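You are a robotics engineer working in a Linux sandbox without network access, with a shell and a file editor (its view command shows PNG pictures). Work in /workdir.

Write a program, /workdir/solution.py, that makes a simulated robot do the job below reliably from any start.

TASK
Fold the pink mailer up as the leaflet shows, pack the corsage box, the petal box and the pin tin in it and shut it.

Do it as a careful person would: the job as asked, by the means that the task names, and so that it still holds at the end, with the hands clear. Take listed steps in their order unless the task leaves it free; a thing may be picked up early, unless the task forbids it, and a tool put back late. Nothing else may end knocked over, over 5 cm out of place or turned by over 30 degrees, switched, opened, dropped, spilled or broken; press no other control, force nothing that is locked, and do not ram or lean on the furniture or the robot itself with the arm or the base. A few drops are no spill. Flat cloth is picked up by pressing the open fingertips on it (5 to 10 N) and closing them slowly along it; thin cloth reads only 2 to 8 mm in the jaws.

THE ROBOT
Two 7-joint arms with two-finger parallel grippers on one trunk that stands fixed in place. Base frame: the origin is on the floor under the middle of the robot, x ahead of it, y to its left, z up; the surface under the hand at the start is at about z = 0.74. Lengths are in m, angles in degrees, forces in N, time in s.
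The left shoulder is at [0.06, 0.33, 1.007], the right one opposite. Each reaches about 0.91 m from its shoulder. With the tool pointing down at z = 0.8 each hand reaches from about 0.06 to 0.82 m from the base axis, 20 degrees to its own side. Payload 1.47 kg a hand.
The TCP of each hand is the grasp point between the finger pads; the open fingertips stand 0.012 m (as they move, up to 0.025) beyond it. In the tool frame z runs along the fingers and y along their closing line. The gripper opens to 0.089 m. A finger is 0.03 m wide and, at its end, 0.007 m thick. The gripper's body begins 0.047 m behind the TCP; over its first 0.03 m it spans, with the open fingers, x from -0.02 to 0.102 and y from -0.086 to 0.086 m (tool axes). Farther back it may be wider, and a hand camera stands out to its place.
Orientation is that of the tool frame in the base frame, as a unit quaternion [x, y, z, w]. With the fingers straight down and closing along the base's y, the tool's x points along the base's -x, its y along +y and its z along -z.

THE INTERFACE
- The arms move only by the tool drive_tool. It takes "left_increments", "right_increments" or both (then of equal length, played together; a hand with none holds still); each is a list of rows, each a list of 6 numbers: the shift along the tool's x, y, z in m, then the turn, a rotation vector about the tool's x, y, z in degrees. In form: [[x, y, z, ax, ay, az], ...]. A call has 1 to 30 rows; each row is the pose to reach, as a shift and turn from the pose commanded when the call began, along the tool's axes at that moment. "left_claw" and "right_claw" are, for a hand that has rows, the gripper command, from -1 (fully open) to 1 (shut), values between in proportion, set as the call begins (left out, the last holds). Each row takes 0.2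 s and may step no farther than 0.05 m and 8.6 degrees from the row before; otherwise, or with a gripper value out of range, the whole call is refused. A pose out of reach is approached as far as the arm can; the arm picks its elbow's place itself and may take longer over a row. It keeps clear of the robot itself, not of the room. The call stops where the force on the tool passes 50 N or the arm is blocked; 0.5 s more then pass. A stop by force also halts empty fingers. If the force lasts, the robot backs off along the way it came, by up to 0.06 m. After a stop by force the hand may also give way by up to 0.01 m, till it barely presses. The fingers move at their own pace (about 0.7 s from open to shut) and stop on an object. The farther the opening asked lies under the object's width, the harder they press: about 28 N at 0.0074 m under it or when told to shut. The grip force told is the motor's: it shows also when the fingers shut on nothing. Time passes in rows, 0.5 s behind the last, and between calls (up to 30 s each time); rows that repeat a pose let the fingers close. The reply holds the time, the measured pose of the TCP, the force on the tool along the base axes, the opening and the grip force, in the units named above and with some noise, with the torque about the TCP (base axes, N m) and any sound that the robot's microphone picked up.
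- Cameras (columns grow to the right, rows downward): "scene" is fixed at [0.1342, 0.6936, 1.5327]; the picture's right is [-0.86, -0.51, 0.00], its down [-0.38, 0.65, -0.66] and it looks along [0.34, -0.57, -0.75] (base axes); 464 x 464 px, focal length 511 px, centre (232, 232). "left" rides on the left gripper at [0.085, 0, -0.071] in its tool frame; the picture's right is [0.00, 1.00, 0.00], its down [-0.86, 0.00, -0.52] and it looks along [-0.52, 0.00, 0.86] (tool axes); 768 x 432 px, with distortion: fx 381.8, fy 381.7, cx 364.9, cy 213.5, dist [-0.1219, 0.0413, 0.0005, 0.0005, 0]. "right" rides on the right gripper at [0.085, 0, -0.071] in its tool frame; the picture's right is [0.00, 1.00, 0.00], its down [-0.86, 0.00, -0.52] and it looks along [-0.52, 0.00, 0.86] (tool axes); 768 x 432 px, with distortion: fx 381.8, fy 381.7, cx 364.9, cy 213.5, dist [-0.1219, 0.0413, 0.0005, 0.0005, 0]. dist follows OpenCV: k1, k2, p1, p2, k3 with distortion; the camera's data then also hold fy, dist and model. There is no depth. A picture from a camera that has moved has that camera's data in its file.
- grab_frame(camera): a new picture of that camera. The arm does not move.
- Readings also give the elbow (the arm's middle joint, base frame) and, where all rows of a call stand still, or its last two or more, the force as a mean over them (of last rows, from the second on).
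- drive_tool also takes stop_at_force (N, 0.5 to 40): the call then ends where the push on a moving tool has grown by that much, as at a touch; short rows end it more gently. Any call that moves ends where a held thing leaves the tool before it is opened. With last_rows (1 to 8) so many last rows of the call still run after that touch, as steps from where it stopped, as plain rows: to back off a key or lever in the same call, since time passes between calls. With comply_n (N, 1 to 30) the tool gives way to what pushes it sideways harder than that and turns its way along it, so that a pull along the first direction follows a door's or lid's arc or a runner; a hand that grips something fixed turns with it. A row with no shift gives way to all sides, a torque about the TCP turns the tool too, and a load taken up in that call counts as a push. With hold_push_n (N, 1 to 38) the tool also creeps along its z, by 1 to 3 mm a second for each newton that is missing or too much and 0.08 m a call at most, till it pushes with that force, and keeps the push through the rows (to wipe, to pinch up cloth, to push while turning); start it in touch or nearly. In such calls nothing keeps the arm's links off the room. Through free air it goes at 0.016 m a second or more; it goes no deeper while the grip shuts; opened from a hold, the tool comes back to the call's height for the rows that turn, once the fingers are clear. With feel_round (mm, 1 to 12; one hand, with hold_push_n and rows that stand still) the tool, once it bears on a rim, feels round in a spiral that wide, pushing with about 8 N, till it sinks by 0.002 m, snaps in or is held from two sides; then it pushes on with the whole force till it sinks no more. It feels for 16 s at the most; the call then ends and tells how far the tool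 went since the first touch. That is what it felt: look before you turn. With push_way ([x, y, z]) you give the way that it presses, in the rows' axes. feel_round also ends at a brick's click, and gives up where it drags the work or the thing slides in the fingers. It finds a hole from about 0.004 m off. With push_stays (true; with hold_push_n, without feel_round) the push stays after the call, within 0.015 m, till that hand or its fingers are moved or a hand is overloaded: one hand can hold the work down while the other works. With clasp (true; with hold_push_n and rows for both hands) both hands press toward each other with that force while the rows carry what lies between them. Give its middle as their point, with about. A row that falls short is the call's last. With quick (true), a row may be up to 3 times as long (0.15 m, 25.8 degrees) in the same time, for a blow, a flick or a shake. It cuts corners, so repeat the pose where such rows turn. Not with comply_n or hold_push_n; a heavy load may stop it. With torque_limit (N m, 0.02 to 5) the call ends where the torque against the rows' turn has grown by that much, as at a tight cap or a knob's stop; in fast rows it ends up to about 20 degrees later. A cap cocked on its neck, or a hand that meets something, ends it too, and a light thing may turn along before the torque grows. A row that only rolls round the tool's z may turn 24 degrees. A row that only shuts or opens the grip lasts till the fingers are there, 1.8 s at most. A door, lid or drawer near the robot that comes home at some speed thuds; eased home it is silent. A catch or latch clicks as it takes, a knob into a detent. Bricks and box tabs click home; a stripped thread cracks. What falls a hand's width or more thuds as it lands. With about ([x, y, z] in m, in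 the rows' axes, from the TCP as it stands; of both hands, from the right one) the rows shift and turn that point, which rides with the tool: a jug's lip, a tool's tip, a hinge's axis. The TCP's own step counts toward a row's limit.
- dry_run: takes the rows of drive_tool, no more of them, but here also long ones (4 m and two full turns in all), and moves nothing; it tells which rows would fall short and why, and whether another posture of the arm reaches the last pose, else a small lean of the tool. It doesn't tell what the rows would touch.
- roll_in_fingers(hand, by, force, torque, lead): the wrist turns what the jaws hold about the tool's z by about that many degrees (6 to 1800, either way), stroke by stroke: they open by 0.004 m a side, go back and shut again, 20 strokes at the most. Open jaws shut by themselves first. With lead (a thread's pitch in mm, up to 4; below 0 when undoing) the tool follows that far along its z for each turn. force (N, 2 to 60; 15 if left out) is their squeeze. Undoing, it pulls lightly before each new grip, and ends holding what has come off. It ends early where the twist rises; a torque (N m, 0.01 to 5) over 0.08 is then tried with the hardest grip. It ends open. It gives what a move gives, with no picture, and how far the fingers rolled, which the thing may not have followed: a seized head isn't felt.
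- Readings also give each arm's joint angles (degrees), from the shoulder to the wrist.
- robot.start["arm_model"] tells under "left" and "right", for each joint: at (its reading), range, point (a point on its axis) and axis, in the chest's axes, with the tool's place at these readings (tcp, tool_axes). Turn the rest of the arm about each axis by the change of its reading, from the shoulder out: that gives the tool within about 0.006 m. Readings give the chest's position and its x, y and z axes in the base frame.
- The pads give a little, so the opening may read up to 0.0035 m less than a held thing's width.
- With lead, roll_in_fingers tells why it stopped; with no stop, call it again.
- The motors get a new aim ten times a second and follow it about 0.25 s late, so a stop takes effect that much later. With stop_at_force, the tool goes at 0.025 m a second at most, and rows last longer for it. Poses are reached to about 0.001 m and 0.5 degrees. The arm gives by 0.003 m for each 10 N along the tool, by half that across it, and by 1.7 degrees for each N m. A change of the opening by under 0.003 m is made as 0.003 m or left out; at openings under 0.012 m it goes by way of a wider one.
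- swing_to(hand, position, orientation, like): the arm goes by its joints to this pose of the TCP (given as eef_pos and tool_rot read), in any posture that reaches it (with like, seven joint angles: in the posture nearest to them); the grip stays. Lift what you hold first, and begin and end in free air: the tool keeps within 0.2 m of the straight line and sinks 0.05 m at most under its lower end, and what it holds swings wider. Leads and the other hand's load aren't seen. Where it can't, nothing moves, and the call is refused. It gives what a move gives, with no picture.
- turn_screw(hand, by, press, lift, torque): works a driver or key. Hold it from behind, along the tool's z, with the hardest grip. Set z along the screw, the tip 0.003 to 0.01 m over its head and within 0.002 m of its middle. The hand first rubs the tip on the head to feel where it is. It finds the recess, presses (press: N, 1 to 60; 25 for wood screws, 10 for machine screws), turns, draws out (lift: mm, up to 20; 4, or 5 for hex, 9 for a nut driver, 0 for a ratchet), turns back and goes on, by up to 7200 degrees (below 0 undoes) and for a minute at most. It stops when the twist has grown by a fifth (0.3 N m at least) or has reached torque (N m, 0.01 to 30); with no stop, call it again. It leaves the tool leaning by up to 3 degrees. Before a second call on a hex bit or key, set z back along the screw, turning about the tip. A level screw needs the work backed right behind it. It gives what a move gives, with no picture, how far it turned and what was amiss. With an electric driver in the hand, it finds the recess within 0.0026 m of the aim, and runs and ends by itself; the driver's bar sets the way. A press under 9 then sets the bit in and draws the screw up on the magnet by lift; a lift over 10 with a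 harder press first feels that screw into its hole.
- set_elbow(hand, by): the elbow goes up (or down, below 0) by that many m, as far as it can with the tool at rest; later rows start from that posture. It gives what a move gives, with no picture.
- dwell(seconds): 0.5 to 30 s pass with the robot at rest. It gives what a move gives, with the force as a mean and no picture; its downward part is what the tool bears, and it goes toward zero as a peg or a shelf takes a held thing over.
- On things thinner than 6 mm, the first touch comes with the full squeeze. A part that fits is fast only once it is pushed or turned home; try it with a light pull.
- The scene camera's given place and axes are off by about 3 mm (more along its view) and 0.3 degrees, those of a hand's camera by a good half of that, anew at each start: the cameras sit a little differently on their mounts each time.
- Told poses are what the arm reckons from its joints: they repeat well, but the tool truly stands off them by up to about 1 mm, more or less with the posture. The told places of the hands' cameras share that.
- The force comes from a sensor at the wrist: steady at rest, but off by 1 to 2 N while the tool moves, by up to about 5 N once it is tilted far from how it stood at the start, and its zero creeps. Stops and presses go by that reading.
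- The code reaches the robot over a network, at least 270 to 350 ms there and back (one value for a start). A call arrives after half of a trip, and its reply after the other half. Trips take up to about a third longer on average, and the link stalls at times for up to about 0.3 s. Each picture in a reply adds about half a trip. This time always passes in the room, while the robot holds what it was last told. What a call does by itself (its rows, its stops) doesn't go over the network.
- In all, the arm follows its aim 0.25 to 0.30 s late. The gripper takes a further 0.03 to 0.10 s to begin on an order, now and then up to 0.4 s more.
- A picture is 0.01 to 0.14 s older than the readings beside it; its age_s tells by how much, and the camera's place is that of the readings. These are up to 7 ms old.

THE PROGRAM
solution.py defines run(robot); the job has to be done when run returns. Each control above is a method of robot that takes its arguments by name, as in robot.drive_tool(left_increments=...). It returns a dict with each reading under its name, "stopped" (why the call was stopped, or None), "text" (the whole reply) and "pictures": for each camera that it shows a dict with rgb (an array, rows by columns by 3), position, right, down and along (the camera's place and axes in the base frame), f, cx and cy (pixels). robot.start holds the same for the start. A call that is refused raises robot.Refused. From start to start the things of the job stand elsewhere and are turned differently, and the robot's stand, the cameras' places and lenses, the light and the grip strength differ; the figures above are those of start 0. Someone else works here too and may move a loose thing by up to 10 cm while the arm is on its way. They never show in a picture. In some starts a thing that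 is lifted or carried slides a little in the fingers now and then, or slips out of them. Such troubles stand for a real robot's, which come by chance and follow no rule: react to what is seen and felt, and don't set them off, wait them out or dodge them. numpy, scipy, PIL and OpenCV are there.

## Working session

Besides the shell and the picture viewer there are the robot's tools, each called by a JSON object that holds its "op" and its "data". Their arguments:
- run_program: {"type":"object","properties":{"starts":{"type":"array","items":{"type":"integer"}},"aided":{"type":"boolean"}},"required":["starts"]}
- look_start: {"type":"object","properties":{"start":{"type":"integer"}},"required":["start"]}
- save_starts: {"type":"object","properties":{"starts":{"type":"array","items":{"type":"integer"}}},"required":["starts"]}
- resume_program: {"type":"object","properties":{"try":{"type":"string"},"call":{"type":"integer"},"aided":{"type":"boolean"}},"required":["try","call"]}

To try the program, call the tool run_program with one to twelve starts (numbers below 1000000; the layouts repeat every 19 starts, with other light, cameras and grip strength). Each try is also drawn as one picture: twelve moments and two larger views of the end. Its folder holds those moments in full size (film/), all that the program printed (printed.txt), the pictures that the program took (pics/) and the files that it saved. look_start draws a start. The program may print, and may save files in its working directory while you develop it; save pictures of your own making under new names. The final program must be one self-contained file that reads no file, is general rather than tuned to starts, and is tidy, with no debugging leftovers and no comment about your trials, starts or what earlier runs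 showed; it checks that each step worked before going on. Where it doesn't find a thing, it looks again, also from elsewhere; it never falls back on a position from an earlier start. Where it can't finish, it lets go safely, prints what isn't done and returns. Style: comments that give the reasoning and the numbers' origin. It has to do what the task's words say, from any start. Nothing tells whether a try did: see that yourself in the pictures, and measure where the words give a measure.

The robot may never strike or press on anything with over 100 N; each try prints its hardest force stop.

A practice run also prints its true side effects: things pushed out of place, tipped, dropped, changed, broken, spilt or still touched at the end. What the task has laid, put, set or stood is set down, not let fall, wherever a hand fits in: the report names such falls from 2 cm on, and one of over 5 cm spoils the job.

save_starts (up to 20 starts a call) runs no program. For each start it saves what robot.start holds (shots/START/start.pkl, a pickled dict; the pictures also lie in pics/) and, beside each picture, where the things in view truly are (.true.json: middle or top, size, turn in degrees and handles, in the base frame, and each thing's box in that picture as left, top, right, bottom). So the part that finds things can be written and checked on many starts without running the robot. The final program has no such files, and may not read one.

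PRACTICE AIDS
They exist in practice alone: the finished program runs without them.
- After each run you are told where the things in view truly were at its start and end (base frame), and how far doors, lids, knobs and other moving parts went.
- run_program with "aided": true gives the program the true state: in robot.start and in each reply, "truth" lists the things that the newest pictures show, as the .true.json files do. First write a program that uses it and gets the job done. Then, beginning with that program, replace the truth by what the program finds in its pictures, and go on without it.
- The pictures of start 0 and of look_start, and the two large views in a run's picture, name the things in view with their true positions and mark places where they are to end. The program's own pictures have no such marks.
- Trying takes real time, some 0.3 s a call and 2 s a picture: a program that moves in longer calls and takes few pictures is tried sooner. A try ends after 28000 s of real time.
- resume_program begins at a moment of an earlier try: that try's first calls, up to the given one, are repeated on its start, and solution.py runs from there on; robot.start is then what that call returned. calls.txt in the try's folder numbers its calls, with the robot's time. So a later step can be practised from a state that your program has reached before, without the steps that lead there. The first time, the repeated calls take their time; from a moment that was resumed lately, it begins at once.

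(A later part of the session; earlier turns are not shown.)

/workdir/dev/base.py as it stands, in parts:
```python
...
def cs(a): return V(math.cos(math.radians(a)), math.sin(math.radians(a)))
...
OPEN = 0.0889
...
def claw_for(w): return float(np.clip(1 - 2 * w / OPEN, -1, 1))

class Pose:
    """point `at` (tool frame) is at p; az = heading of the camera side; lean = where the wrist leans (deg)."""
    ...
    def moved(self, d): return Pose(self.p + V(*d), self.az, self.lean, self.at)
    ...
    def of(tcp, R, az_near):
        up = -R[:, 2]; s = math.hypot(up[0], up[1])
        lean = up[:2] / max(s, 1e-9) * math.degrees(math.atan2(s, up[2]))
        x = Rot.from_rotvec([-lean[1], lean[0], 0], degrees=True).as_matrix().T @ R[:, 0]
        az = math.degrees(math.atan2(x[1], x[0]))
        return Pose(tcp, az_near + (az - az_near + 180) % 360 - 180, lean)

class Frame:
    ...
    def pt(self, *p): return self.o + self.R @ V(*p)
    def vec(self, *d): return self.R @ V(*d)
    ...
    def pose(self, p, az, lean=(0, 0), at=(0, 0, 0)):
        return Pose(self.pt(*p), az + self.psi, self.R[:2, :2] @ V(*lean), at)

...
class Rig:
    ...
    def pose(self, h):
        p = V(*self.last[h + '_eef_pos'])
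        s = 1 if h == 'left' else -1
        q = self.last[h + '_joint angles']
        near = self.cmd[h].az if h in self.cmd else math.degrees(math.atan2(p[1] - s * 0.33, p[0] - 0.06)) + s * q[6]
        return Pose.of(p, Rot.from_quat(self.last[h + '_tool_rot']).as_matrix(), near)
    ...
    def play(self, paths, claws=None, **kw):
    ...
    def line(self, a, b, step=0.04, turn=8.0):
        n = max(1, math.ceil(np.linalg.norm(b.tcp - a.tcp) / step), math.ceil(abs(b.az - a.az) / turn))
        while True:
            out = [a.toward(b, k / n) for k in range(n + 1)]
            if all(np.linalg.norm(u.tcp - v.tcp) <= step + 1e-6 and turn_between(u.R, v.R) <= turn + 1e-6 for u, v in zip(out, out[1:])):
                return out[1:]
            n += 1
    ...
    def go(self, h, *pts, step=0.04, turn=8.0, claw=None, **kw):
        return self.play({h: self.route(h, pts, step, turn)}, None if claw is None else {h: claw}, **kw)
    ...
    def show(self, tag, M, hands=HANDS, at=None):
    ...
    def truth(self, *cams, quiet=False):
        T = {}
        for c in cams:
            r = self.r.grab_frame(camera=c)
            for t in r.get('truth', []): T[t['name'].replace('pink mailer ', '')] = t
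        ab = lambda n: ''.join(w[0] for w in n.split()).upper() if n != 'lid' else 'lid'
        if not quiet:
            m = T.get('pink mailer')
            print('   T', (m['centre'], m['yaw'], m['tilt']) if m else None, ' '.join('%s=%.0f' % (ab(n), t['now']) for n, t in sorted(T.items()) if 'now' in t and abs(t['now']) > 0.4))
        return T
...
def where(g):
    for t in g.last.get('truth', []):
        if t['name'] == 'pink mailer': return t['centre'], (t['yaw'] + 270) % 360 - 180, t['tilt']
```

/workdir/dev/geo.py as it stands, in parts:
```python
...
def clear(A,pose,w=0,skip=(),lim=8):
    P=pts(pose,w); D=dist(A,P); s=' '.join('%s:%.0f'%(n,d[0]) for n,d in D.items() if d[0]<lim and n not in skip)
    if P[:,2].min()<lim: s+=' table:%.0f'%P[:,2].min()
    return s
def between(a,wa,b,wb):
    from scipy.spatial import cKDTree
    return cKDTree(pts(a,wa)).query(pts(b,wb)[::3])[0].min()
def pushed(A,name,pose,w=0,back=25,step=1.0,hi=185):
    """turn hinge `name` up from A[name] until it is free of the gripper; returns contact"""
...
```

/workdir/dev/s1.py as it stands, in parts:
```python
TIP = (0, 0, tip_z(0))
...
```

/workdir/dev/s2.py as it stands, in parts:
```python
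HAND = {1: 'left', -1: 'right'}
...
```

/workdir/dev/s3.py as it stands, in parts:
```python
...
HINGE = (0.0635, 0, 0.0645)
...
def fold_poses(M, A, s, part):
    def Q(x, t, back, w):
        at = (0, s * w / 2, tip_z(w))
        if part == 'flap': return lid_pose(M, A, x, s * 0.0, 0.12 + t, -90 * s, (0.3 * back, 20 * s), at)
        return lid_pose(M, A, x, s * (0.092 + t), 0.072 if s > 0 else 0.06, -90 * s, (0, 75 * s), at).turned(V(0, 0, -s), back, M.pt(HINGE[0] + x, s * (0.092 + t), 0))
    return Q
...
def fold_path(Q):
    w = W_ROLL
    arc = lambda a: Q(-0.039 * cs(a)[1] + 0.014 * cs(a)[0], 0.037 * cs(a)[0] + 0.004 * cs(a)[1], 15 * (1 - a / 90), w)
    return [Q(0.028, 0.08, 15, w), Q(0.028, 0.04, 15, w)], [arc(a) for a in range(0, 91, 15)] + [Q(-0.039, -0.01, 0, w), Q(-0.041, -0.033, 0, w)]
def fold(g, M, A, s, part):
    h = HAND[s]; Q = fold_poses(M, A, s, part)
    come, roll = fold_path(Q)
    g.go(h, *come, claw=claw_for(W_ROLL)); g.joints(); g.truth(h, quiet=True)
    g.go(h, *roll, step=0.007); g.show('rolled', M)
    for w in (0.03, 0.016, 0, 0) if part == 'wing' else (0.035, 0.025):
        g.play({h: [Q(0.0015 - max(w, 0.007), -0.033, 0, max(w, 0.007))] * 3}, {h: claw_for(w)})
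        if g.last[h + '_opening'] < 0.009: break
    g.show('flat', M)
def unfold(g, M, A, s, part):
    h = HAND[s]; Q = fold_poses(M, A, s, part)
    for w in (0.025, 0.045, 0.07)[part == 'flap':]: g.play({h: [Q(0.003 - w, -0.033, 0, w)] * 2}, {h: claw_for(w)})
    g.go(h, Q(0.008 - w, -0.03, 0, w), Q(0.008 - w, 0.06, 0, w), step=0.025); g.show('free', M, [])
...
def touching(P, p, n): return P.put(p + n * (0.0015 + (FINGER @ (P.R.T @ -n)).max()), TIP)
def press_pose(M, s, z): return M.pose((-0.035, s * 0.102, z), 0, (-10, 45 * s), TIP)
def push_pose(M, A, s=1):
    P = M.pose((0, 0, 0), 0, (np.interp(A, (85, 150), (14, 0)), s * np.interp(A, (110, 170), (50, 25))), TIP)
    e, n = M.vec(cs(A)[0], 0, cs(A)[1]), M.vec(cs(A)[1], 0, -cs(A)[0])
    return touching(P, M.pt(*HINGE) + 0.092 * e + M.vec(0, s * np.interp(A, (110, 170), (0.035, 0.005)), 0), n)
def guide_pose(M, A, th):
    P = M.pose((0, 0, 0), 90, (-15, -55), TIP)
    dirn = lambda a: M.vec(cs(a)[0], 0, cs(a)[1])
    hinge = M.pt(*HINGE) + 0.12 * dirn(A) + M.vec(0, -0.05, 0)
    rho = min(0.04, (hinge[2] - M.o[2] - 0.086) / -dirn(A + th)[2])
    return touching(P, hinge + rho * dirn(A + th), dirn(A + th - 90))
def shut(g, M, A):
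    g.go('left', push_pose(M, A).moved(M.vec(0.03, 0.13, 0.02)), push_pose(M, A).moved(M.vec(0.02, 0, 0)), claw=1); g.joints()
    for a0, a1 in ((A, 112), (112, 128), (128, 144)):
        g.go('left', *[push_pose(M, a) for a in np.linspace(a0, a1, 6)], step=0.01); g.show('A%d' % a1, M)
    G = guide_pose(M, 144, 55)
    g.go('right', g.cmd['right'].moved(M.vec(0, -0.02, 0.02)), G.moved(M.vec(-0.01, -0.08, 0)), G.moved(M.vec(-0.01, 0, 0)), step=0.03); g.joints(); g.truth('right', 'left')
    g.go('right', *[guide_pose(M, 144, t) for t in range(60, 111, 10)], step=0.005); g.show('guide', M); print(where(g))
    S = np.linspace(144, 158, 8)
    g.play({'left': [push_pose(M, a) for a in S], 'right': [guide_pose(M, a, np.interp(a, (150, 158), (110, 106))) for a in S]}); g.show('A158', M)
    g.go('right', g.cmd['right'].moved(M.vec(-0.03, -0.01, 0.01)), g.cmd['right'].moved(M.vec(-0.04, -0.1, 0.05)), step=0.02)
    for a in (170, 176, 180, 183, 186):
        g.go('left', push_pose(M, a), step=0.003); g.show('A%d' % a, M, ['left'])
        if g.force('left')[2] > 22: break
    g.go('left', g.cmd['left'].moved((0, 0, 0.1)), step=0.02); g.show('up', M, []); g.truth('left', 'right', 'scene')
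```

```bash
cd /workdir; ls runs/034_start0/pics | tail -14 | tr '\n' ' '; python3 - <<'E'
import cv2,glob,numpy as np
f=sorted(glob.glob('runs/034_start0/pics/*left.png'))
print(f)
ims=[cv2.imread(x) for x in f[-7:-3]]
cv2.imwrite('/tmp/a.png',cv2.resize(np.vstack([np.hstack(ims[:2]),np.hstack(ims[2:])]),None,fx=.8,fy=.8))
E
```

```text
269_left.json 269_left.png 278_left.json 278_left.png 300_right.json 300_right.png 301_left.json 301_left.png 312_left.json 312_left.png 313_right.json 313_right.png 314_scene.json 314_scene.png ['runs/034_start0/pics/253_left.png', 'runs/034_start0/pics/257_left.png', 'runs/034_start0/pics/269_left.png', 'runs/034_start0/pics/278_left.png', 'runs/034_start0/pics/301_left.png', 'runs/034_start0/pics/312_left.png']Traceback (most recent call last):
  File "<stdin>", line 5, in <module>
    return _nx.concatenate(arrs, 0, dtype=dtype, casting=casting)
           ~~~~~~~~~~~~~~~^^^^^^^^^^^^^^^^^^^^^^^^^^^^^^^^^^^^^^^
ValueError: all the input array dimensions except for the concatenation axis must match exactly, but along dimension 1, the array at index 0 has size 1536 and the array at index 1 has size 768
```

View /tmp/a.png

```text
The path /tmp/a.png does not exist. Please provide a valid path.
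```

```bash
cd /workdir; cat > mont.py <<'E'
import cv2,sys,numpy as np
# mont.py scale cols files...
sc=float(sys.argv[1]); cols=int(sys.argv[2]); ims=[cv2.imread(f) for f in sys.argv[3:]]
H=max(i.shape[0] for i in ims); W=max(i.shape[1] for i in ims)
ims=[cv2.copyMakeBorder(i,0,H-i.shape[0],0,W-i.shape[1],0) for i in ims]
while len(ims)%cols: ims.append(ims[0]*0)
cv2.imwrite('/tmp/a.png',cv2.resize(np.vstack([np.hstack(ims[k:k+cols]) for k in range(0,len(ims),cols)]),None,fx=sc,fy=sc,interpolation=cv2.INTER_AREA))
E
python3 mont.py 0.8 2 runs/034_start0/pics/{253,257,269,278}_left.png
```

```text
(no output)
```

View /tmp/a.png

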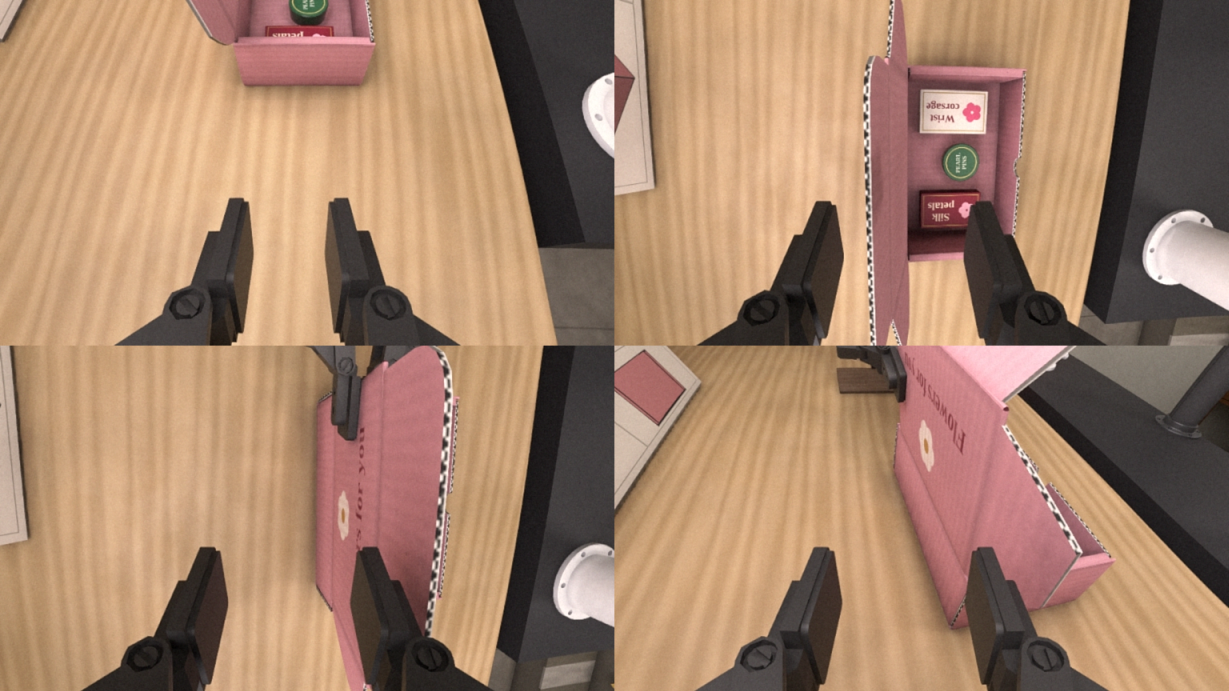

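```bash
cd /workdir; python3 - <<'E'
s=open('dev/s3.py').read()
s=s.replace("+ [Q(-0.039, -0.01, 0, w), Q(-0.041, -0.033, 0, w)]","+ [Q(-0.039, -0.011, 0, w)]")
s=s.replace("""g.show('rolled', M)
""","""g.show('rolled', M)
    w = 0.036
    g.play({h: [Q(0.003 - w, -0.011, 0, w)] * 3 + g.line(Q(0.003 - w, -0.011, 0, w), Q(0.003 - w, -0.033, 0, w), 0.006)}, {h: claw_for(w)}); g.show('down', M)
""")
s=s.replace("(0.03, 0.016, 0, 0) if part == 'wing' else (0.035, 0.025)","(0.018, 0, 0) if part == 'wing' else (0.024,)")
s+='''def press_wall(g, M, s):
    h = HAND[s]
    g.go(h, press_pose(M, s, 0.09).moved(M.vec(0, 0.08 * s, 0.04)), press_pose(M, s, 0.085), claw=1)
    g.go(h, press_pose(M, s, 0.06), step=0.002, stop_at_force=4)
    g.go(h, g.cmd[h].moved((0, 0, -0.006)), step=0.003); g.show('press', M, [h])
'''
open('dev/s3.py','w').write(s)
E
cat > dev/e9.py <<'E'
def run(robot):
    g = Rig(robot); g.hide = 'FW LIW LWT RIW RWT ROW LOW RFE LFE RBE LBE'.split()
    g.cmd['right'] = Pose.of(g.cmd['right'].tcp, g.cmd['right'].R, 90)
    g.cmd['left'] = Pose.of(g.cmd['left'].tcp, g.cmd['left'].R, -90)
    M = Frame(0.442, 0.198, 2); A = 84
    fold(g, M, A, 1, 'flap'); unfold(g, M, A, 1, 'flap')
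    g.go('left', M.pose((0.08, 0.18, 0.24), -90, (5, 50)))
    fold(g, M, A, 1, 'wing')
    unfold(g, M, A, -1, 'wing')
    press_wall(g, M, -1)
    unfold(g, M, A, 1, 'wing')
    shut(g, M, A)
E
cat dev/base.py dev/s1.py dev/s2.py dev/s3.py dev/e9.py > solution.py
```

```text
(no output)
```

{"op": "resume_program", "data": {"try": "034_start0", "call": 216, "aided": true}}

```text
start 0: the program ran to its end; ended at 552 s after 42 calls; force stops 0; side effects: none; picture: runs/035_start0/film.png
truly, at the start (base frame, m): pink mailer middle [0.419, 0.2, 0.741], turned -79.0 degrees; corsage box middle [0.517, -0.177, 0.756], turned -90.0 degrees; pink mailer inside top [0.423, 0.201, 0.743], turned -79.0 degrees; petal box middle [0.432, -0.177, 0.755], turned -90.0 degrees; pin tin middle [0.347, -0.177, 0.754], turned -90.0 degrees; order board middle [0.432, -0.177, 0.743], turned -90.0 degrees; pink mailer front wall middle [0.328, 0.183, 0.741], turned to 0.0 degrees (shut 90.0, open 0.0); pink mailer back wall middle [0.511, 0.217, 0.741], turned to -0.0 degrees (shut 90.0, open 0.0); pink mailer left outer wall middle [0.394, 0.333, 0.741], turned to 0.0 degrees (shut 90.0, open 0.0); pink mailer left front ear middle [0.306, 0.309, 0.741], turned to -0.0 degrees (shut 90.0, open 0.0); pink mailer right outer wall middle [0.444, 0.067, 0.741], turned to 0.0 degrees (shut 90.0, open 0.0); pink mailer left back ear middle [0.486, 0.342, 0.741], turned to 0.0 degrees (shut 90.0, open 0.0); pink mailer left wall top middle [0.388, 0.367, 0.741], turned to 0.0 degrees (shut 90.0, open 0.0); pink mailer right front ear middle [0.352, 0.058, 0.741], turned to -0.0 degrees (shut 90.0, open 0.0); pink mailer right back ear middle [0.533,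 0.092, 0.741], turned to 0.0 degrees (shut 90.0, open 0.0); pink mailer right wall top middle [0.45, 0.033, 0.741], turned to 0.0 degrees (shut 90.0, open 0.0)
truly, at the end (base frame, m): pink mailer middle [0.436, 0.247, 0.741], turned -70.0 degrees; corsage box middle [0.46, 0.189, 0.753], turned 20.0 degrees; pink mailer inside top [0.44, 0.249, 0.743], turned -70.0 degrees; petal box middle [0.419, 0.314, 0.752], turned 18.0 degrees; pin tin middle [0.427, 0.245, 0.751], turned -71.0 degrees; pink mailer tuck flap middle [0.385, 0.229, 0.885], turned to 49.2 degrees (shut 90.0, open 0.0); pink mailer lid middle [0.452, 0.253, 0.846], turned to 44.8 degrees (shut 90.0, open 0.0); pink mailer right lid wing middle [0.466, 0.166, 0.83], turned to 103.3 degrees (shut 90.0, open 0.0); pink mailer right wall top middle [0.47, 0.153, 0.805], turned to 84.3 degrees (shut 90.0, open 0.0); pink mailer left lid wing middle [0.406, 0.329, 0.83], turned to 102.9 degrees (shut 90.0, open 0.0); pink mailer front wall middle [0.378, 0.226, 0.773], turned to 90.0 degrees (shut 90.0, open 0.0); pink mailer right inner wall middle [0.469, 0.157, 0.774], turned to 95.0 degrees (shut 90.0, open 0.0); pink mailer right front ear middle [0.438, 0.142, 0.772], turned to 89.5 degrees (shut 90.0, open 0.0); pink mailer right outer wall middle [0.471, 0.15, 0.773], turned to 89.6 degrees (shut 90.0, open 0.0); pink mailer left wall top middle [0.401, 0.341, 0.804], turned to 93.1 degrees (shut 90.0, open 0.0); pink mailer back wall middle [0.493, 0.268, 0.773], turned to 91.2 degrees (shut 90.0, open 0.0)
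truly, parts that move: pink mailer front wall turns from 90 (shut) to 0 (open) degrees: 0 at the start, 0 to 90 on the way, 90 at the end; pink mailer back wall turns from 90 (shut) to 0 (open) degrees: -0 at the start, -0 to 91.2 on the way, 91.2 at the end; pink mailer left outer wall turns from 90 (shut) to 0 (open) degrees: 0 at the start, 0 to 89.6 on the way, 89.6 at the end; pink mailer left front ear turns from 90 (shut) to 0 (open) degrees: -0 at the start, -0 to -0 on the way, -0 at the end; pink mailer right outer wall turns from 90 (shut) to 0 (open) degrees: 0 at the start, 0 to 90.1 on the way, 89.6 at the end; pink mailer left back ear turns from 90 (shut) to 0 (open) degrees: 0 at the start, 0 to 0 on the way, 0 at the end; pink mailer left wall top turns from 90 (shut) to 0 (open) degrees: 0 at the start, 0 to 93.4 on the way, 93.1 at the end; pink mailer right front ear turns from 90 (shut) to 0 (open) degrees: -0 at the start, -0 to 89.7 on the way, 89.5 at the end
=[-0.7 -2.  -0.2] w=8.0 | BW=90.0 LLW=103.1 lid=-6.5 TF=49.3
down       t=493.9 | l p=[ 37.8  59.2 139.8] e=[-0.4  0.2  0.2] F=[-1.3  2.4  1.7] w=36.1 | r p=[ 70.  -84.5 130.4] e=[ 0.9 -0.9 -0.3] F=[ 0.3 -1.3  0.1] w=7.6 | BW=90.1 LLW=136.2 lid=-6.6 TF=49.3
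flat       t=497.0 | l p=[ 64.8  58.9 136.9] e=[-0.8 -0.1  0.2] F=[-0.5  0.   2. ] w=8.0 | r p=[ 69.4 -83.5 130.6] e=[ 0.3  0.1 -0.1] F=[-0.7  1.3  0.5] w=7.6 | BW=90.1 LLW=172.0 lid=-6.9 TF=49.3
free       t=503.2 | BW=90.1 LLW=172.0 lid=-7.1 TF=49.3
press      t=511.5 | r p=[ -34.6 -101.3   69.8] e=[-0.2  0.8  4.8] F=[-0.6 -0.4 10.2] w=0.0 | LLW=172.0 lid=-7.1 TF=49.3
free       t=518.3 | BW=90.0 LLW=103.4 lid=-7.4
   q ([-69, 57, 75, 106, -4, 67, 7], [0.2, 0.55, 1.16]) ([-23, 45, 71, 141, 28, -15, -4], [0.28, -0.37, 1.2])
A112       t=525.2 | l p=[ 44.1  33.4 155.9] e=[-0.3 -0.6 -0.2] F=[0.  0.9 1.7] w=0.0 | r p=[ -34.5 -101.2   69.7] e=[-0.1  0.9  4.7] F=[0.  0.  9.6] w=0.0 | BW=91.2 LLW=103.3 lid=17.5 TF=49.2
A128       t=527.3 | l p=[ 18.4  25.5 145.5] e=[-0.4 -0.5 -0.9] F=[0.6 0.5 1.8] w=0.0 | r p=[ -34.4 -101.4   69.7] e=[-0.   0.7  4.7] F=[-0.3 -0.7 10.2] w=0.0 | BW=91.2 LLW=103.3 lid=32.9 TF=49.2
A144       t=529.5 | l p=[ -4.   17.5 129.1] e=[-0.6 -0.5  0. ] F=[ 0.2 -0.2  3.5] w=0.0 | r p=[ -34.3 -101.7   69.5] e=[0.1 0.4 4.5] F=[-0.6 -1.5 10.2] w=0.0 | BW=91.2 LLW=103.2 lid=48.3 TF=49.2
   q ([-100, 42, 99, 144, -8, 43, 10], [0.08, 0.53, 1.23]) ([-17, 37, 68, 148, -6, -30, -54], [0.26, -0.34, 1.23])
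   T ([0.434, 0.228, 0.741], -86.0, 0) BW=91 FW=90 LLW=103 LOW=90 LWT=93 lid=46 RIW=95 RLW=103 ROW=90 RWT=84 TF=48
guide      t=538.4 | l p=[ -3.6  17.9 128.9] e=[-0.3 -0.1 -0.2] F=[0.5 0.5 2.1] w=0.0 | r p=[-56.8 -50.2  99.9] e=[-0.5 -0.2 -0. ] F=[-1.6  0.6  0.9] w=0.0 | BW=91.2 LLW=103.0 lid=54.3 RLW=103.2 TF=67.6
([0.442, 0.249, 0.741], 20.0, 0)
A158       t=541.0 | l p=[-18.2  10.7 108.2] e=[-0.1 -0.3  0. ] F=[0.2 1.2 2.8] w=0.0 | r p=[-62.8 -50.5  86.6] e=[-0.  -0.5 -0.8] F=[-0.4 -0.1  0.2] w=0.0 | BW=91.2 LLW=103.0 lid=67.6 RLW=103.2 TF=55.4
A170       t=545.9 | l p=[-26.5   4.9  87.9] e=[-0.5 -0.1  1. ] F=[1.2 0.1 4.5] w=0.0 | BW=91.2 LLW=103.0 lid=77.9 RLW=103.3 TF=49.2
A176       t=547.7 | l p=[-27.    4.6  84.6] e=[ 0.9 -0.4  8.6] F=[-3.3  1.6 23.2] w=0.0 | BW=91.2 LLW=103.0 lid=79.1 RLW=105.1 TF=49.2
up         t=549.6 | BW=91.2 LLW=102.9 lid=44.8 RLW=103.3 TF=49.2
   T ([0.436, 0.247, 0.741], -70.0, 0) BW=91 FW=90 LLW=103 LOW=90 LWT=93 lid=45 RFE=90 RIW=95 RLW=103 ROW=90 RWT=84 TF=49
```

```bash
cd /workdir; head -8 runs/035_start0/printed.txt | cut -c1-250; tail -43 runs/035_start0/calls.txt | tr '\n' ';' | sed 's/ s drive_tool//g; s/grab_frame/g/g'; ls runs/035_start0/pics | grep png | tr '\n' ' '; ls runs/035_start0/film | tr '\n' ' '
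```

```text
   q ([-54, 56, 89, 93, -34, 83, -51], [0.24, 0.5, 1.17]) ([-33, 87, 76, 116, -13, 11, -76], [0.33, -0.45, 1.01])
rolled     t=473.2 | l p=[ 36.2  -1.3 179.8] e=[ 0.1 -1.3  2.9] F=[ 0.8 -1.6  6.8] w=54.5 | r p=[ 67.8 -82.1 130.4] e=[-1.4  1.4 -0.3] F=[-1.9  2.4 -0.1] w=8.0 | BW=89.8 LLW=7.7 lid=-5.4 TF=60.2
down       t=476.1 | l p=[ 42.2  -1.6 163.2] e=[ 2.4 -1.6  8.7] F=[ 0.5 -0.1 17.1] w=47.6 | r p=[ 68.9 -83.  130.4] e=[-0.2  0.6 -0.3] F=[-0.5  2.6  0.1] w=8.0 | BW=89.8 LLW=7.7 lid=-7.1 TF=77.3
flat       t=477.7 | l p=[ 51.2  -1.8 161.1] e=[ 1.  -1.8  7.7] F=[-2.4 -0.1 15.8] w=47.6 | r p=[ 70.5 -83.3 130.2] e=[ 1.4  0.3 -0.5] F=[1.9 3.4 0. ] w=8.0 | BW=89.8 LLW=7.7 lid=-7.2 TF=78.6
stopped: stopped in row 4 (left hand): the held thing left the tool; the commanded pose is now the measured one
free       t=482.4 | BW=90.0 LLW=7.6 lid=-6.3 TF=63.1
   q ([-71, 96, 87, 83, -21, 92, -88], [0.2, 0.59, 0.97]) ([-33, 87, 76, 115, -14, 11, -77], [0.33, -0.45, 1.01])
rolled     t=491.5 | l p=[ 32.4  82.4 140. ] e=[ 0.1  1.4 -0.1] F=[-0.6  3.3  1.5] w=52.0 | r p=[ 70.9 -85.1 130.5] e=[ 1.7 -1.6 -0.2] F=[-0.7 -2.  -0.2] w=8.0 | BW=90.0 LLW=103.1 lid=-6.5 TF=49.3
216 466.0;217 467.5;218 467.9 s g;219 473.2;220 476.1;221 477.7;222 479.0;223 481.0;224 482.4;225 484.3;226 486.5;227 486.9 s g;228 491.5;229 493.9;230 495.4;231 497.0;232 498.3;233 499.7;234 501.2;235 503.2;236 507.1;237 510.0;238 511.5;239 512.9;240 514.2;241 515.5;242 518.3;243 522.6;244 525.2;245 527.3;246 529.5;247 533.8;248 534.2 s g;249 534.7 s g;250 538.4;251 541.0;252 543.4;253 545.9;254 547.7;255 549.6;256 550.0 s g;257 550.6 s g;258 551.4 s g;271_left.png 281_left.png 304_right.png 305_left.png 312_left.png 313_right.png 314_scene.png 00_426s.png 01_449s.png 02_449s.png 03_473s.png 04_473s.png 05_498s.png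 06_498s.png 07_525s.png 08_525s.png 09_551s.png 10_551s.png 11_552s.png 
```

```bash
cd /workdir; cat > dev/e10.py <<'E'
def run(robot):
    g = Rig(robot); g.hide = 'FW LIW LWT RIW RWT ROW LOW RFE LFE RBE LBE LLW RLW'.split()
    g.cmd['right'] = Pose.of(g.cmd['right'].tcp, g.cmd['right'].R, 90)
    g.cmd['left'] = Pose.of(g.cmd['left'].tcp, g.cmd['left'].R, -90)
    M = Frame(0.442, 0.198, 2); A = 84
    come, roll = fold_path(fold_poses(M, A, 1, 'flap'))
    for P in roll[:7]:
        g.go('left', P, step=0.007); g.show('r', M, ['left']); print(where(g))
        if P is roll[2] or P is roll[4] or P is roll[0]: g.truth('left', 'right', quiet=True)
E
cat dev/base.py dev/s1.py dev/s2.py dev/s3.py dev/e10.py > solution.py
```

```text
(no output)
```

{"op": "resume_program", "data": {"try": "035_start0", "call": 218, "aided": true}}

```text
start 0: the program ran to its end; ended at 481 s after 13 calls; force stops 0; side effects: mailer lid is still touched; mailer right dust is still touched; mailer flap is still touched; picture: runs/036_start0/film.png
truly, at the start (base frame, m): pink mailer middle [0.419, 0.2, 0.741], turned -79.0 degrees; corsage box middle [0.517, -0.177, 0.756], turned -90.0 degrees; pink mailer inside top [0.423, 0.201, 0.743], turned -79.0 degrees; petal box middle [0.432, -0.177, 0.755], turned -90.0 degrees; pin tin middle [0.347, -0.177, 0.754], turned -90.0 degrees; order board middle [0.432, -0.177, 0.743], turned -90.0 degrees; pink mailer front wall middle [0.328, 0.183, 0.741], turned to 0.0 degrees (shut 90.0, open 0.0); pink mailer back wall middle [0.511, 0.217, 0.741], turned to -0.0 degrees (shut 90.0, open 0.0); pink mailer left outer wall middle [0.394, 0.333, 0.741], turned to 0.0 degrees (shut 90.0, open 0.0);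 pink mailer left front ear middle [0.306, 0.309, 0.741], turned to -0.0 degrees (shut 90.0, open 0.0); pink mailer right outer wall middle [0.444, 0.067, 0.741], turned to 0.0 degrees (shut 90.0, open 0.0); pink mailer left back ear middle [0.486, 0.342, 0.741], turned to 0.0 degrees (shut 90.0, open 0.0); pink mailer left wall top middle [0.388, 0.367, 0.741], turned to 0.0 degrees (shut 90.0, open 0.0); pink mailer right front ear middle [0.352, 0.058, 0.741], turned to -0.0 degrees (shut 90.0, open 0.0); pink mailer right back ear middle [0.533, 0.092, 0.741], turned to 0.0 degrees (shut 90.0, open 0.0); pink mailer right wall top middle [0.45, 0.033, 0.741], turned to 0.0 degrees (shut 90.0, open 0.0)
truly, at the end (base frame, m): pink mailer middle [0.443, 0.198, 0.742], turned -87.0 degrees; corsage box middle [0.449, 0.139, 0.753], turned 3.0 degrees; pink mailer inside top [0.447, 0.198, 0.743], turned -87.0 degrees; petal box middle [0.442, 0.259, 0.752], turned 3.0 degrees; pin tin middle [0.434, 0.198, 0.751], turned -86.0 degrees; pink mailer right lid wing middle [0.51, 0.132, 0.865], turned to 172.0 degrees (shut 90.0, open 0.0); pink mailer tuck flap middle [0.496, 0.201, 0.944], turned to 47.8 degrees (shut 90.0, open 0.0); pink mailer lid middle [0.51, 0.201, 0.864], turned to -4.9 degrees (shut 90.0, open 0.0); pink mailer right wall top middle [0.448, 0.098, 0.805], turned to 84.3 degrees (shut 90.0, open 0.0); pink mailer right inner wall middle [0.448, 0.101, 0.774], turned to 95.0 degrees (shut 90.0, open 0.0); pink mailer right outer wall middle [0.449, 0.094, 0.773], turned to 89.6 degrees (shut 90.0, open 0.0); pink mailer back wall middle [0.504, 0.201, 0.773], turned to 89.8 degrees (shut 90.0, open 0.0); pink mailer front wall middle [0.381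, 0.194, 0.773], turned to 90.0 degrees (shut 90.0, open 0.0); pink mailer left wall top middle [0.437, 0.298, 0.804], turned to 93.4 degrees (shut 90.0, open 0.0); pink mailer left inner wall middle [0.437, 0.294, 0.773], turned to 86.0 degrees (shut 90.0, open 0.0); pink mailer left outer wall middle [0.437, 0.301, 0.773], turned to 89.6 degrees (shut 90.0, open 0.0)
truly, parts that move: pink mailer front wall turns from 90 (shut) to 0 (open) degrees: 0 at the start, 0 to 90 on the way, 90 at the end; pink mailer back wall turns from 90 (shut) to 0 (open) degrees: -0 at the start, -0 to 89.8 on the way, 89.8 at the end; pink mailer left outer wall turns from 90 (shut) to 0 (open) degrees: 0 at the start, 0 to 89.6 on the way, 89.6 at the end; pink mailer left front ear turns from 90 (shut) to 0 (open) degrees: -0 at the start, -0 to -0 on the way, -0 at the end; pink mailer right outer wall turns from 90 (shut) to 0 (open) degrees: 0 at the start, 0 to 89.6 on the way, 89.6 at the end; pink mailer left back ear turns from 90 (shut) to 0 (open) degrees: 0 at the start, 0 to 89.5 on the way, 89.5 at the end; pink mailer left wall top turns from 90 (shut) to 0 (open) degrees: 0 at the start, 0 to 93.4 on the way, 93.4 at the end; pink mailer right front ear turns from 90 (shut) to 0 (open) degrees: -0 at the start, -0 to -0 on the way, -0 at the end
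r          t=469.6 | l p=[9.400e+01 2.000e-01 2.188e+02] e=[ 0.2  0.2 -0.3] F=[0.6 0.4 0.9] w=50.8 | BW=89.8 lid=-6.2 TF=2.4
([0.444, 0.199, 0.742], 2.0, 0)
r          t=472.1 | l p=[ 83.8   0.6 219.7] e=[ 0.5  0.6 -0.4] F=[2.  1.1 0. ] w=50.8 | BW=89.8 lid=-5.4 TF=7.5
([0.443, 0.198, 0.742], 3.0, 0)
r          t=473.5 | l p=[ 73.6   0.4 219.6] e=[1.3 0.4 1.1] F=[3.1 1.1 1.7] w=51.3 | BW=89.8 lid=-4.8 TF=11.5
([0.443, 0.198, 0.742], 3.0, 0)
r          t=475.9 | l p=[ 62.6  -0.  217. ] e=[ 1.1 -0.   2.5] F=[3.4 0.8 4. ] w=51.5 | BW=89.8 lid=-4.4 TF=19.6
([0.443, 0.197, 0.742], 3.0, 0)
r          t=477.3 | l p=[ 52.7  -0.  211.2] e=[ 1.  -0.   2.7] F=[ 3.5 -1.5  4.4] w=52.4 | BW=89.8 lid=-4.5 TF=29.2
([0.443, 0.198, 0.742], 3.0, 0)
r          t=479.7 | l p=[ 45.   -0.3 204.2] e=[ 1.4 -0.3  3.5] F=[ 2.7 -2.1  5.1] w=52.9 | BW=89.8 lid=-4.6 TF=38.2
([0.443, 0.198, 0.742], 3.0, 0)
r          t=481.0 | l p=[ 38.8  -1.  195.8] e=[ 1.1 -1.   3.9] F=[ 2.5 -1.   5.4] w=53.1 | BW=89.8 lid=-4.9 TF=47.7
([0.443, 0.198, 0.741], 3.0, 0)
```

```bash
cd /workdir; python3 mont.py 0.8 2 $(ls runs/036_start0/pics/*.png | tail -4)
```

```text
(no output)
```

View /tmp/a.png

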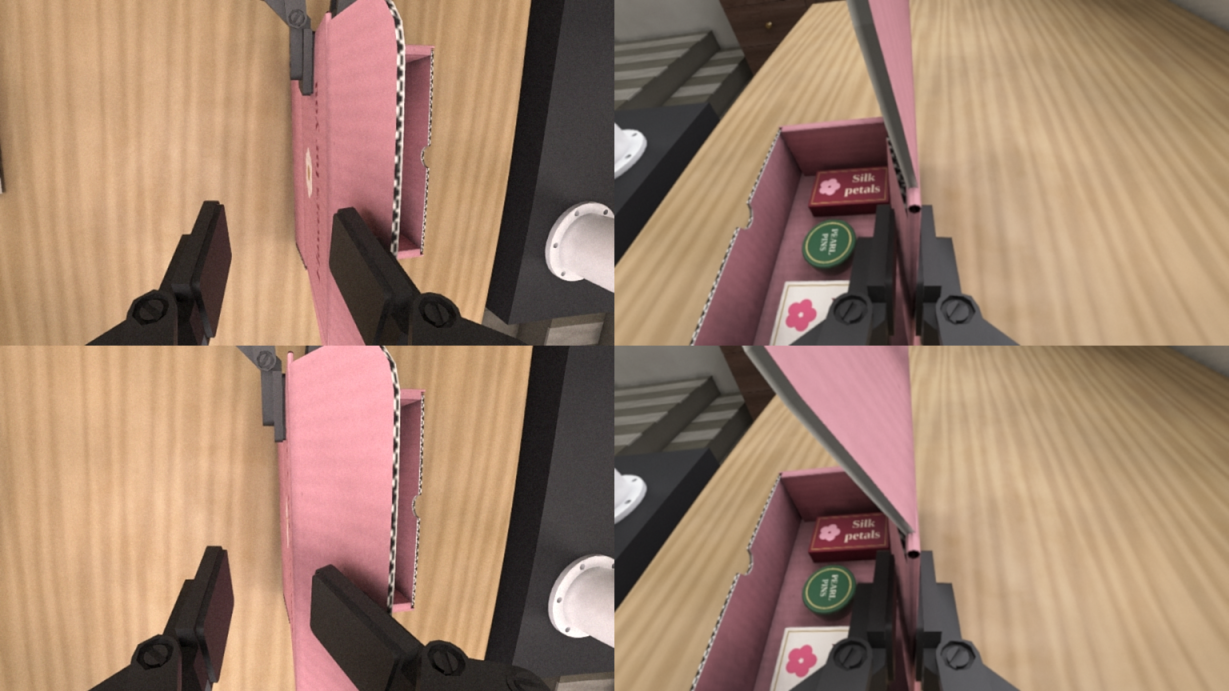

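```bash
cd /workdir
python3 - <<'E'
s=open('dev/s3.py').read()
s=s.replace("P = M.pose((0, 0, 0), 90, (-15, -55), TIP)","P = M.pose((0, 0, 0), 90, (-25, -48), TIP)").replace("M.vec(0, -0.05, 0)\n","M.vec(0, -0.028, 0)\n")
s=s.replace("(0.035, 0.005)","(0.03, -0.01)").replace("M.vec(0, s * np.interp(A, (110, 170), (0.03, -0.01)), 0)","M.vec(0, s * np.interp(A, (105, 144), (0.03, -0.005)), 0)")
s=s.replace("G.moved(M.vec(-0.01, -0.08, 0)), G.moved(M.vec(-0.01, 0, 0))","G.moved(M.vec(-0.02, -0.09, 0.01)), G.moved(M.vec(-0.02, 0, 0.01))")
s+='''def tuck_pose(M, A, th):
    dirn = lambda a: M.vec(cs(a)[0], 0, cs(a)[1])
    P = M.pose((0, 0, 0), -90, (np.interp(th, (0, 60, 150), (12, 0, -12)), 15), TIP)
    return touching(P, M.pt(*HINGE) + 0.12 * dirn(A) + M.vec(0, -0.01, 0) + np.interp(th, (0, 60), (0.043, 0.038)) * dirn(A + th), dirn(A + th - 90))
def tuck(g, M, A):
    T = lambda th: tuck_pose(M, A, th)
    g.go('left', T(-25).moved((0, 0, 0.04)), T(-25), claw=1)
    g.go('left', *[T(t) for t in range(-15, 121, 15)], step=0.01); g.show('t120', M)
    for t in (140, 150, 158): g.go('left', T(t - 5), T(t), step=0.005); g.show('t%d' % t, M)
    g.go('left', *[T(t) for t in range(140, 59, -20)], T(60).moved((0, 0, 0.03)), step=0.015); g.show('rest', M, [])
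'''
open('dev/s3.py','w').write(s)
E
cat > dev/p_lid.py <<'E'
from geo import *
for f in ('s1','s2','s3'): exec(open(f+'.py').read())
M=Frame(0,0,0,0)
B=dict(FW=90,BW=88,lid=-4,LFE=90,LBE=90,RBE=90,RFE=90,LOW=90,ROW=90,LWT=90,RWT=90,LIW=90,RIW=90,TF=0)
R=fold_poses(M,84,-1,'wing')(-0.005,-0.033,0,0.007)
for th in range(-25,156,20):
    P=tuck_pose(M,84,th); pushed(B,'TF',P); print(th,B['TF'],clear(B,P,0,['TF'],10),int(between(P,0,R,7)),end=' | ')
B.update(TF=80,RLW=100,LLW=100); print()
for A,th in ((84,80),(100,80),(115,80),(130,80),(144,55),(144,80),(144,110),(150,110),(158,106),(180,90)):
    B['lid']=A-88; B['TF']=th; P=push_pose(M,A); G=guide_pose(M,max(144,min(A,158)),th)
    print(A,clear(B,P,0,[],12),'| guide',clear(B,G,0,[],12),'%.0f'%between(P,0,G,0))
E
(cd dev; python3 p_lid.py); sed -i "s/    fold(g, M, A, 1, 'flap'); unfold(g, M, A, 1, 'flap')/    tuck(g, M, A)/" dev/e9.py; cat dev/base.py dev/s1.py dev/s2.py dev/s3.py dev/e9.py > solution.py
```

```text
-25 0  86 | -5 0  93 | 15 16.0  92 | 35 37.0  90 | 55 56.0  83 | 75 76.0  74 | 95 96.0  65 | 115 116.0  55 | 135 136.0  45 | 155 156.0  37 | 
84 lid:-0 TF:5 LLW:10 | guide  155
100 lid:-0 TF:10 | guide  132
115 lid:-0 TF:11 LLW:11 | guide TF:7 105
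130 lid:-0 TF:10 LLW:11 | guide TF:-1 76
144 lid:-0 | guide TF:0 55
144 lid:-0 | guide TF:0 51
144 lid:-0 | guide lid:8 TF:0 41
150 lid:-0 | guide FW:9 lid:4 TF:0 RLW:12 38
158 lid:-0 | guide FW:8 lid:6 TF:0 28
180 lid:0 TF:11 | guide  30
```

{"op": "resume_program", "data": {"try": "034_start0", "call": 216, "aided": true}}

```text
start 0: the program ran to its end; ended at 549 s after 40 calls; force stops 0; side effects: none; picture: runs/037_start0/film.png
truly, at the start (base frame, m): pink mailer middle [0.419, 0.2, 0.741], turned -79.0 degrees; corsage box middle [0.517, -0.177, 0.756], turned -90.0 degrees; pink mailer inside top [0.423, 0.201, 0.743], turned -79.0 degrees; petal box middle [0.432, -0.177, 0.755], turned -90.0 degrees; pin tin middle [0.347, -0.177, 0.754], turned -90.0 degrees; order board middle [0.432, -0.177, 0.743], turned -90.0 degrees; pink mailer front wall middle [0.328, 0.183, 0.741], turned to 0.0 degrees (shut 90.0, open 0.0); pink mailer back wall middle [0.511, 0.217, 0.741], turned to -0.0 degrees (shut 90.0, open 0.0); pink mailer left outer wall middle [0.394, 0.333, 0.741], turned to 0.0 degrees (shut 90.0, open 0.0); pink mailer left front ear middle [0.306, 0.309, 0.741], turned to -0.0 degrees (shut 90.0, open 0.0); pink mailer right outer wall middle [0.444, 0.067, 0.741], turned to 0.0 degrees (shut 90.0, open 0.0); pink mailer left back ear middle [0.486, 0.342, 0.741], turned to 0.0 degrees (shut 90.0, open 0.0); pink mailer left wall top middle [0.388, 0.367, 0.741], turned to 0.0 degrees (shut 90.0, open 0.0); pink mailer right front ear middle [0.352, 0.058, 0.741], turned to -0.0 degrees (shut 90.0, open 0.0); pink mailer right back ear middle [0.533, 0.092, 0.741], turned to 0.0 degrees (shut 90.0, open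 0.0); pink mailer right wall top middle [0.45, 0.033, 0.741], turned to 0.0 degrees (shut 90.0, open 0.0)
truly, at the end (base frame, m): pink mailer middle [0.434, 0.201, 0.741], turned -83.0 degrees; corsage box middle [0.445, 0.142, 0.753], turned 6.0 degrees; pink mailer inside top [0.438, 0.202, 0.743], turned -83.0 degrees; petal box middle [0.431, 0.265, 0.752], turned 6.0 degrees; pin tin middle [0.426, 0.202, 0.751], turned -83.0 degrees; pink mailer tuck flap middle [0.387, 0.196, 0.871], turned to 82.0 degrees (shut 90.0, open 0.0); pink mailer lid middle [0.451, 0.203, 0.846], turned to 44.7 degrees (shut 90.0, open 0.0); pink mailer left lid wing middle [0.424, 0.288, 0.831], turned to 103.0 degrees (shut 90.0, open 0.0); pink mailer right lid wing middle [0.445, 0.116, 0.831], turned to 103.3 degrees (shut 90.0, open 0.0); pink mailer right wall top middle [0.446, 0.102, 0.805], turned to 84.3 degrees (shut 90.0, open 0.0); pink mailer right front ear middle [0.412, 0.098, 0.772], turned to 89.5 degrees (shut 90.0, open 0.0); pink mailer left wall top middle [0.422, 0.301, 0.804], turned to 93.3 degrees (shut 90.0, open 0.0); pink mailer right outer wall middle [0.446, 0.099, 0.773], turned to 89.6 degrees (shut 90.0, open 0.0); pink mailer front wall middle [0.373, 0.194, 0.773], turned to 89.8 degrees (shut 90.0, open 0.0); pink mailer right inner wall middle [0.445, 0.106, 0.774], turned to 95.0 degrees (shut 90.0, open 0.0); pink mailer back wall middle [0.495, 0.209, 0.773], turned to 91.1 degrees (shut 90.0, open 0.0)
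truly, parts that move: pink mailer front wall turns from 90 (shut) to 0 (open) degrees: 0 at the start, 0 to 90 on the way, 89.8 at the end; pink mailer back wall turns from 90 (shut) to 0 (open) degrees: -0 at the start, -0 to 91.2 on the way, 91.1 at the end; pink mailer left outer wall turns from 90 (shut) to 0 (open) degrees: 0 at the start, 0 to 89.6 on the way, 89.6 at the end; pink mailer left front ear turns from 90 (shut) to 0 (open) degrees: -0 at the start, -0 to 89.5 on the way, 89.5 at the end; pink mailer right outer wall turns from 90 (shut) to 0 (open) degrees: 0 at the start, 0 to 90.2 on the way, 89.6 at the end; pink mailer left back ear turns from 90 (shut) to 0 (open) degrees: 0 at the start, 0 to 89.6 on the way, 89.6 at the end; pink mailer left wall top turns from 90 (shut) to 0 (open) degrees: 0 at the start, 0 to 93.4 on the way, 93.3 at the end; pink mailer right front ear turns from 90 (shut) to 0 (open) degrees: -0 at the start, -0 to 89.5 on the way, 89.5 at the end
 RLW=172.0 TF=82.1
down       t=491.2 | l p=[ 38.   59.2 138.3] e=[-0.2  0.2 -1.2] F=[-1.7  2.3  2.1] w=36.3 | r p=[ 69.5 -84.3 130.6] e=[ 0.4 -0.7 -0.1] F=[ 0.3 -1.3  0. ] w=8.0 | LLW=136.7 lid=-6.7 RLW=172.0 TF=82.1
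flat       t=494.3 | l p=[ 65.6  59.6 135.9] e=[ 0.1  0.6 -0.7] F=[-1.2  1.3  1.9] w=7.6 | r p=[ 69.3 -83.7 131. ] e=[ 0.2 -0.1  0.3] F=[-0.3 -0.2  0.4] w=8.0 | BW=89.9 LLW=172.0 lid=-6.7 RLW=172.0 TF=82.1
free       t=500.3 | LLW=172.0 lid=-6.7 RLW=103.5 TF=82.0
press      t=508.4 | r p=[ -35.1 -100.3   69.8] e=[-0.1  1.6  4.7] F=[-1.7 -0.3 10.3] w=0.0 | LLW=172.0 lid=-6.4 RLW=103.5 TF=82.0
free       t=515.2 | LLW=103.4 RLW=103.4
   q ([-69, 58, 76, 106, -5, 66, 8], [0.2, 0.55, 1.15]) ([-23, 45, 71, 141, 28, -15, -3], [0.28, -0.37, 1.2])
A112       t=522.3 | l p=[ 44.6  23.  154. ] e=[ 0.2 -0.8 -2. ] F=[0.2 0.5 1.3] w=0.0 | r p=[ -35.  -100.6   69.8] e=[-0.   1.3  4.7] F=[-0.8 -0.8 11. ] w=0.0 | BW=91.2 LLW=103.3 lid=19.4 RLW=103.4 TF=81.9
A128       t=524.5 | l p=[ 19.3   9.3 144.1] e=[ 0.5 -0.  -2.2] F=[0.2 0.8 2.6] w=0.0 | r p=[ -34.9 -100.6   69.7] e=[0.1 1.3 4.6] F=[-0.5  0.  10. ] w=0.0 | BW=91.2 LLW=103.2 lid=35.2 RLW=103.4 TF=81.9
A144       t=526.6 | l p=[ -3.4  -5.6 127.1] e=[-0.1 -0.6 -1.9] F=[1.1 0.7 2.3] w=0.0 | r p=[ -34.9 -100.7   69.7] e=[0.1 1.2 4.6] F=[-0.8 -1.4 10.9] w=0.0 | BW=91.2 LLW=103.2 lid=51.4 RLW=103.3 TF=81.8
   q ([-96, 42, 99, 146, -9, 39, 14], [0.09, 0.53, 1.23]) ([7, 24, 57, 146, 16, -35, -58], [0.2, -0.27, 1.26])
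   T ([0.439, 0.199, 0.741], -86.0, 0) BW=91 FW=90 LLW=103 LOW=90 LWT=93 lid=51 RIW=95 RLW=103 ROW=90 RWT=84 TF=82
guide      t=536.4 | l p=[ -3.2  -5.6 126.9] e=[ 0.1 -0.6 -2.1] F=[0.1 0.4 1.6] w=0.0 | r p=[-56.1 -27.9  99.8] e=[-0.4  0.1  0.1] F=[-1.5  0.2  1.3] w=0.0 | BW=91.2 LLW=103.1 lid=50.7 RLW=103.2 TF=112.8
([0.439, 0.2, 0.741], 4.0, 0)
A158       t=538.9 | l p=[-16.6  -5.9 107.3] e=[ 1.5 -0.9 -0.9] F=[2.5 0.2 4. ] w=0.0 | r p=[-61.4 -28.2  86.2] e=[-0.9 -0.2 -0.9] F=[-2.8  0.1 -0.6] w=0.0 | BW=91.2 LLW=103.1 lid=64.3 RLW=103.2 TF=107.7
A170       t=543.8 | l p=[-24.6  -5.4  85.3] e=[ 1.4 -0.4 -1.7] F=[ 0.8 -0.4  3.9] w=0.0 | BW=91.2 LLW=103.0 lid=77.7 RLW=103.2 TF=99.7
A176       t=545.6 | l p=[-25.1  -5.5  82.2] e=[ 2.8 -0.5  6.2] F=[-2.6  2.4 22.4] w=0.0 | BW=91.2 LLW=103.0 lid=78.9 RLW=104.3 TF=98.9
up         t=547.6 | BW=91.1 LLW=103.0 lid=44.7 RLW=103.3 TF=82.0
   T ([0.434, 0.201, 0.741], -83.0, 0) BW=91 FW=90 LIW=86 LLW=103 LWT=93 lid=45 RFE=90 RIW=95 RLW=103 ROW=90 RWT=84 TF=82
```

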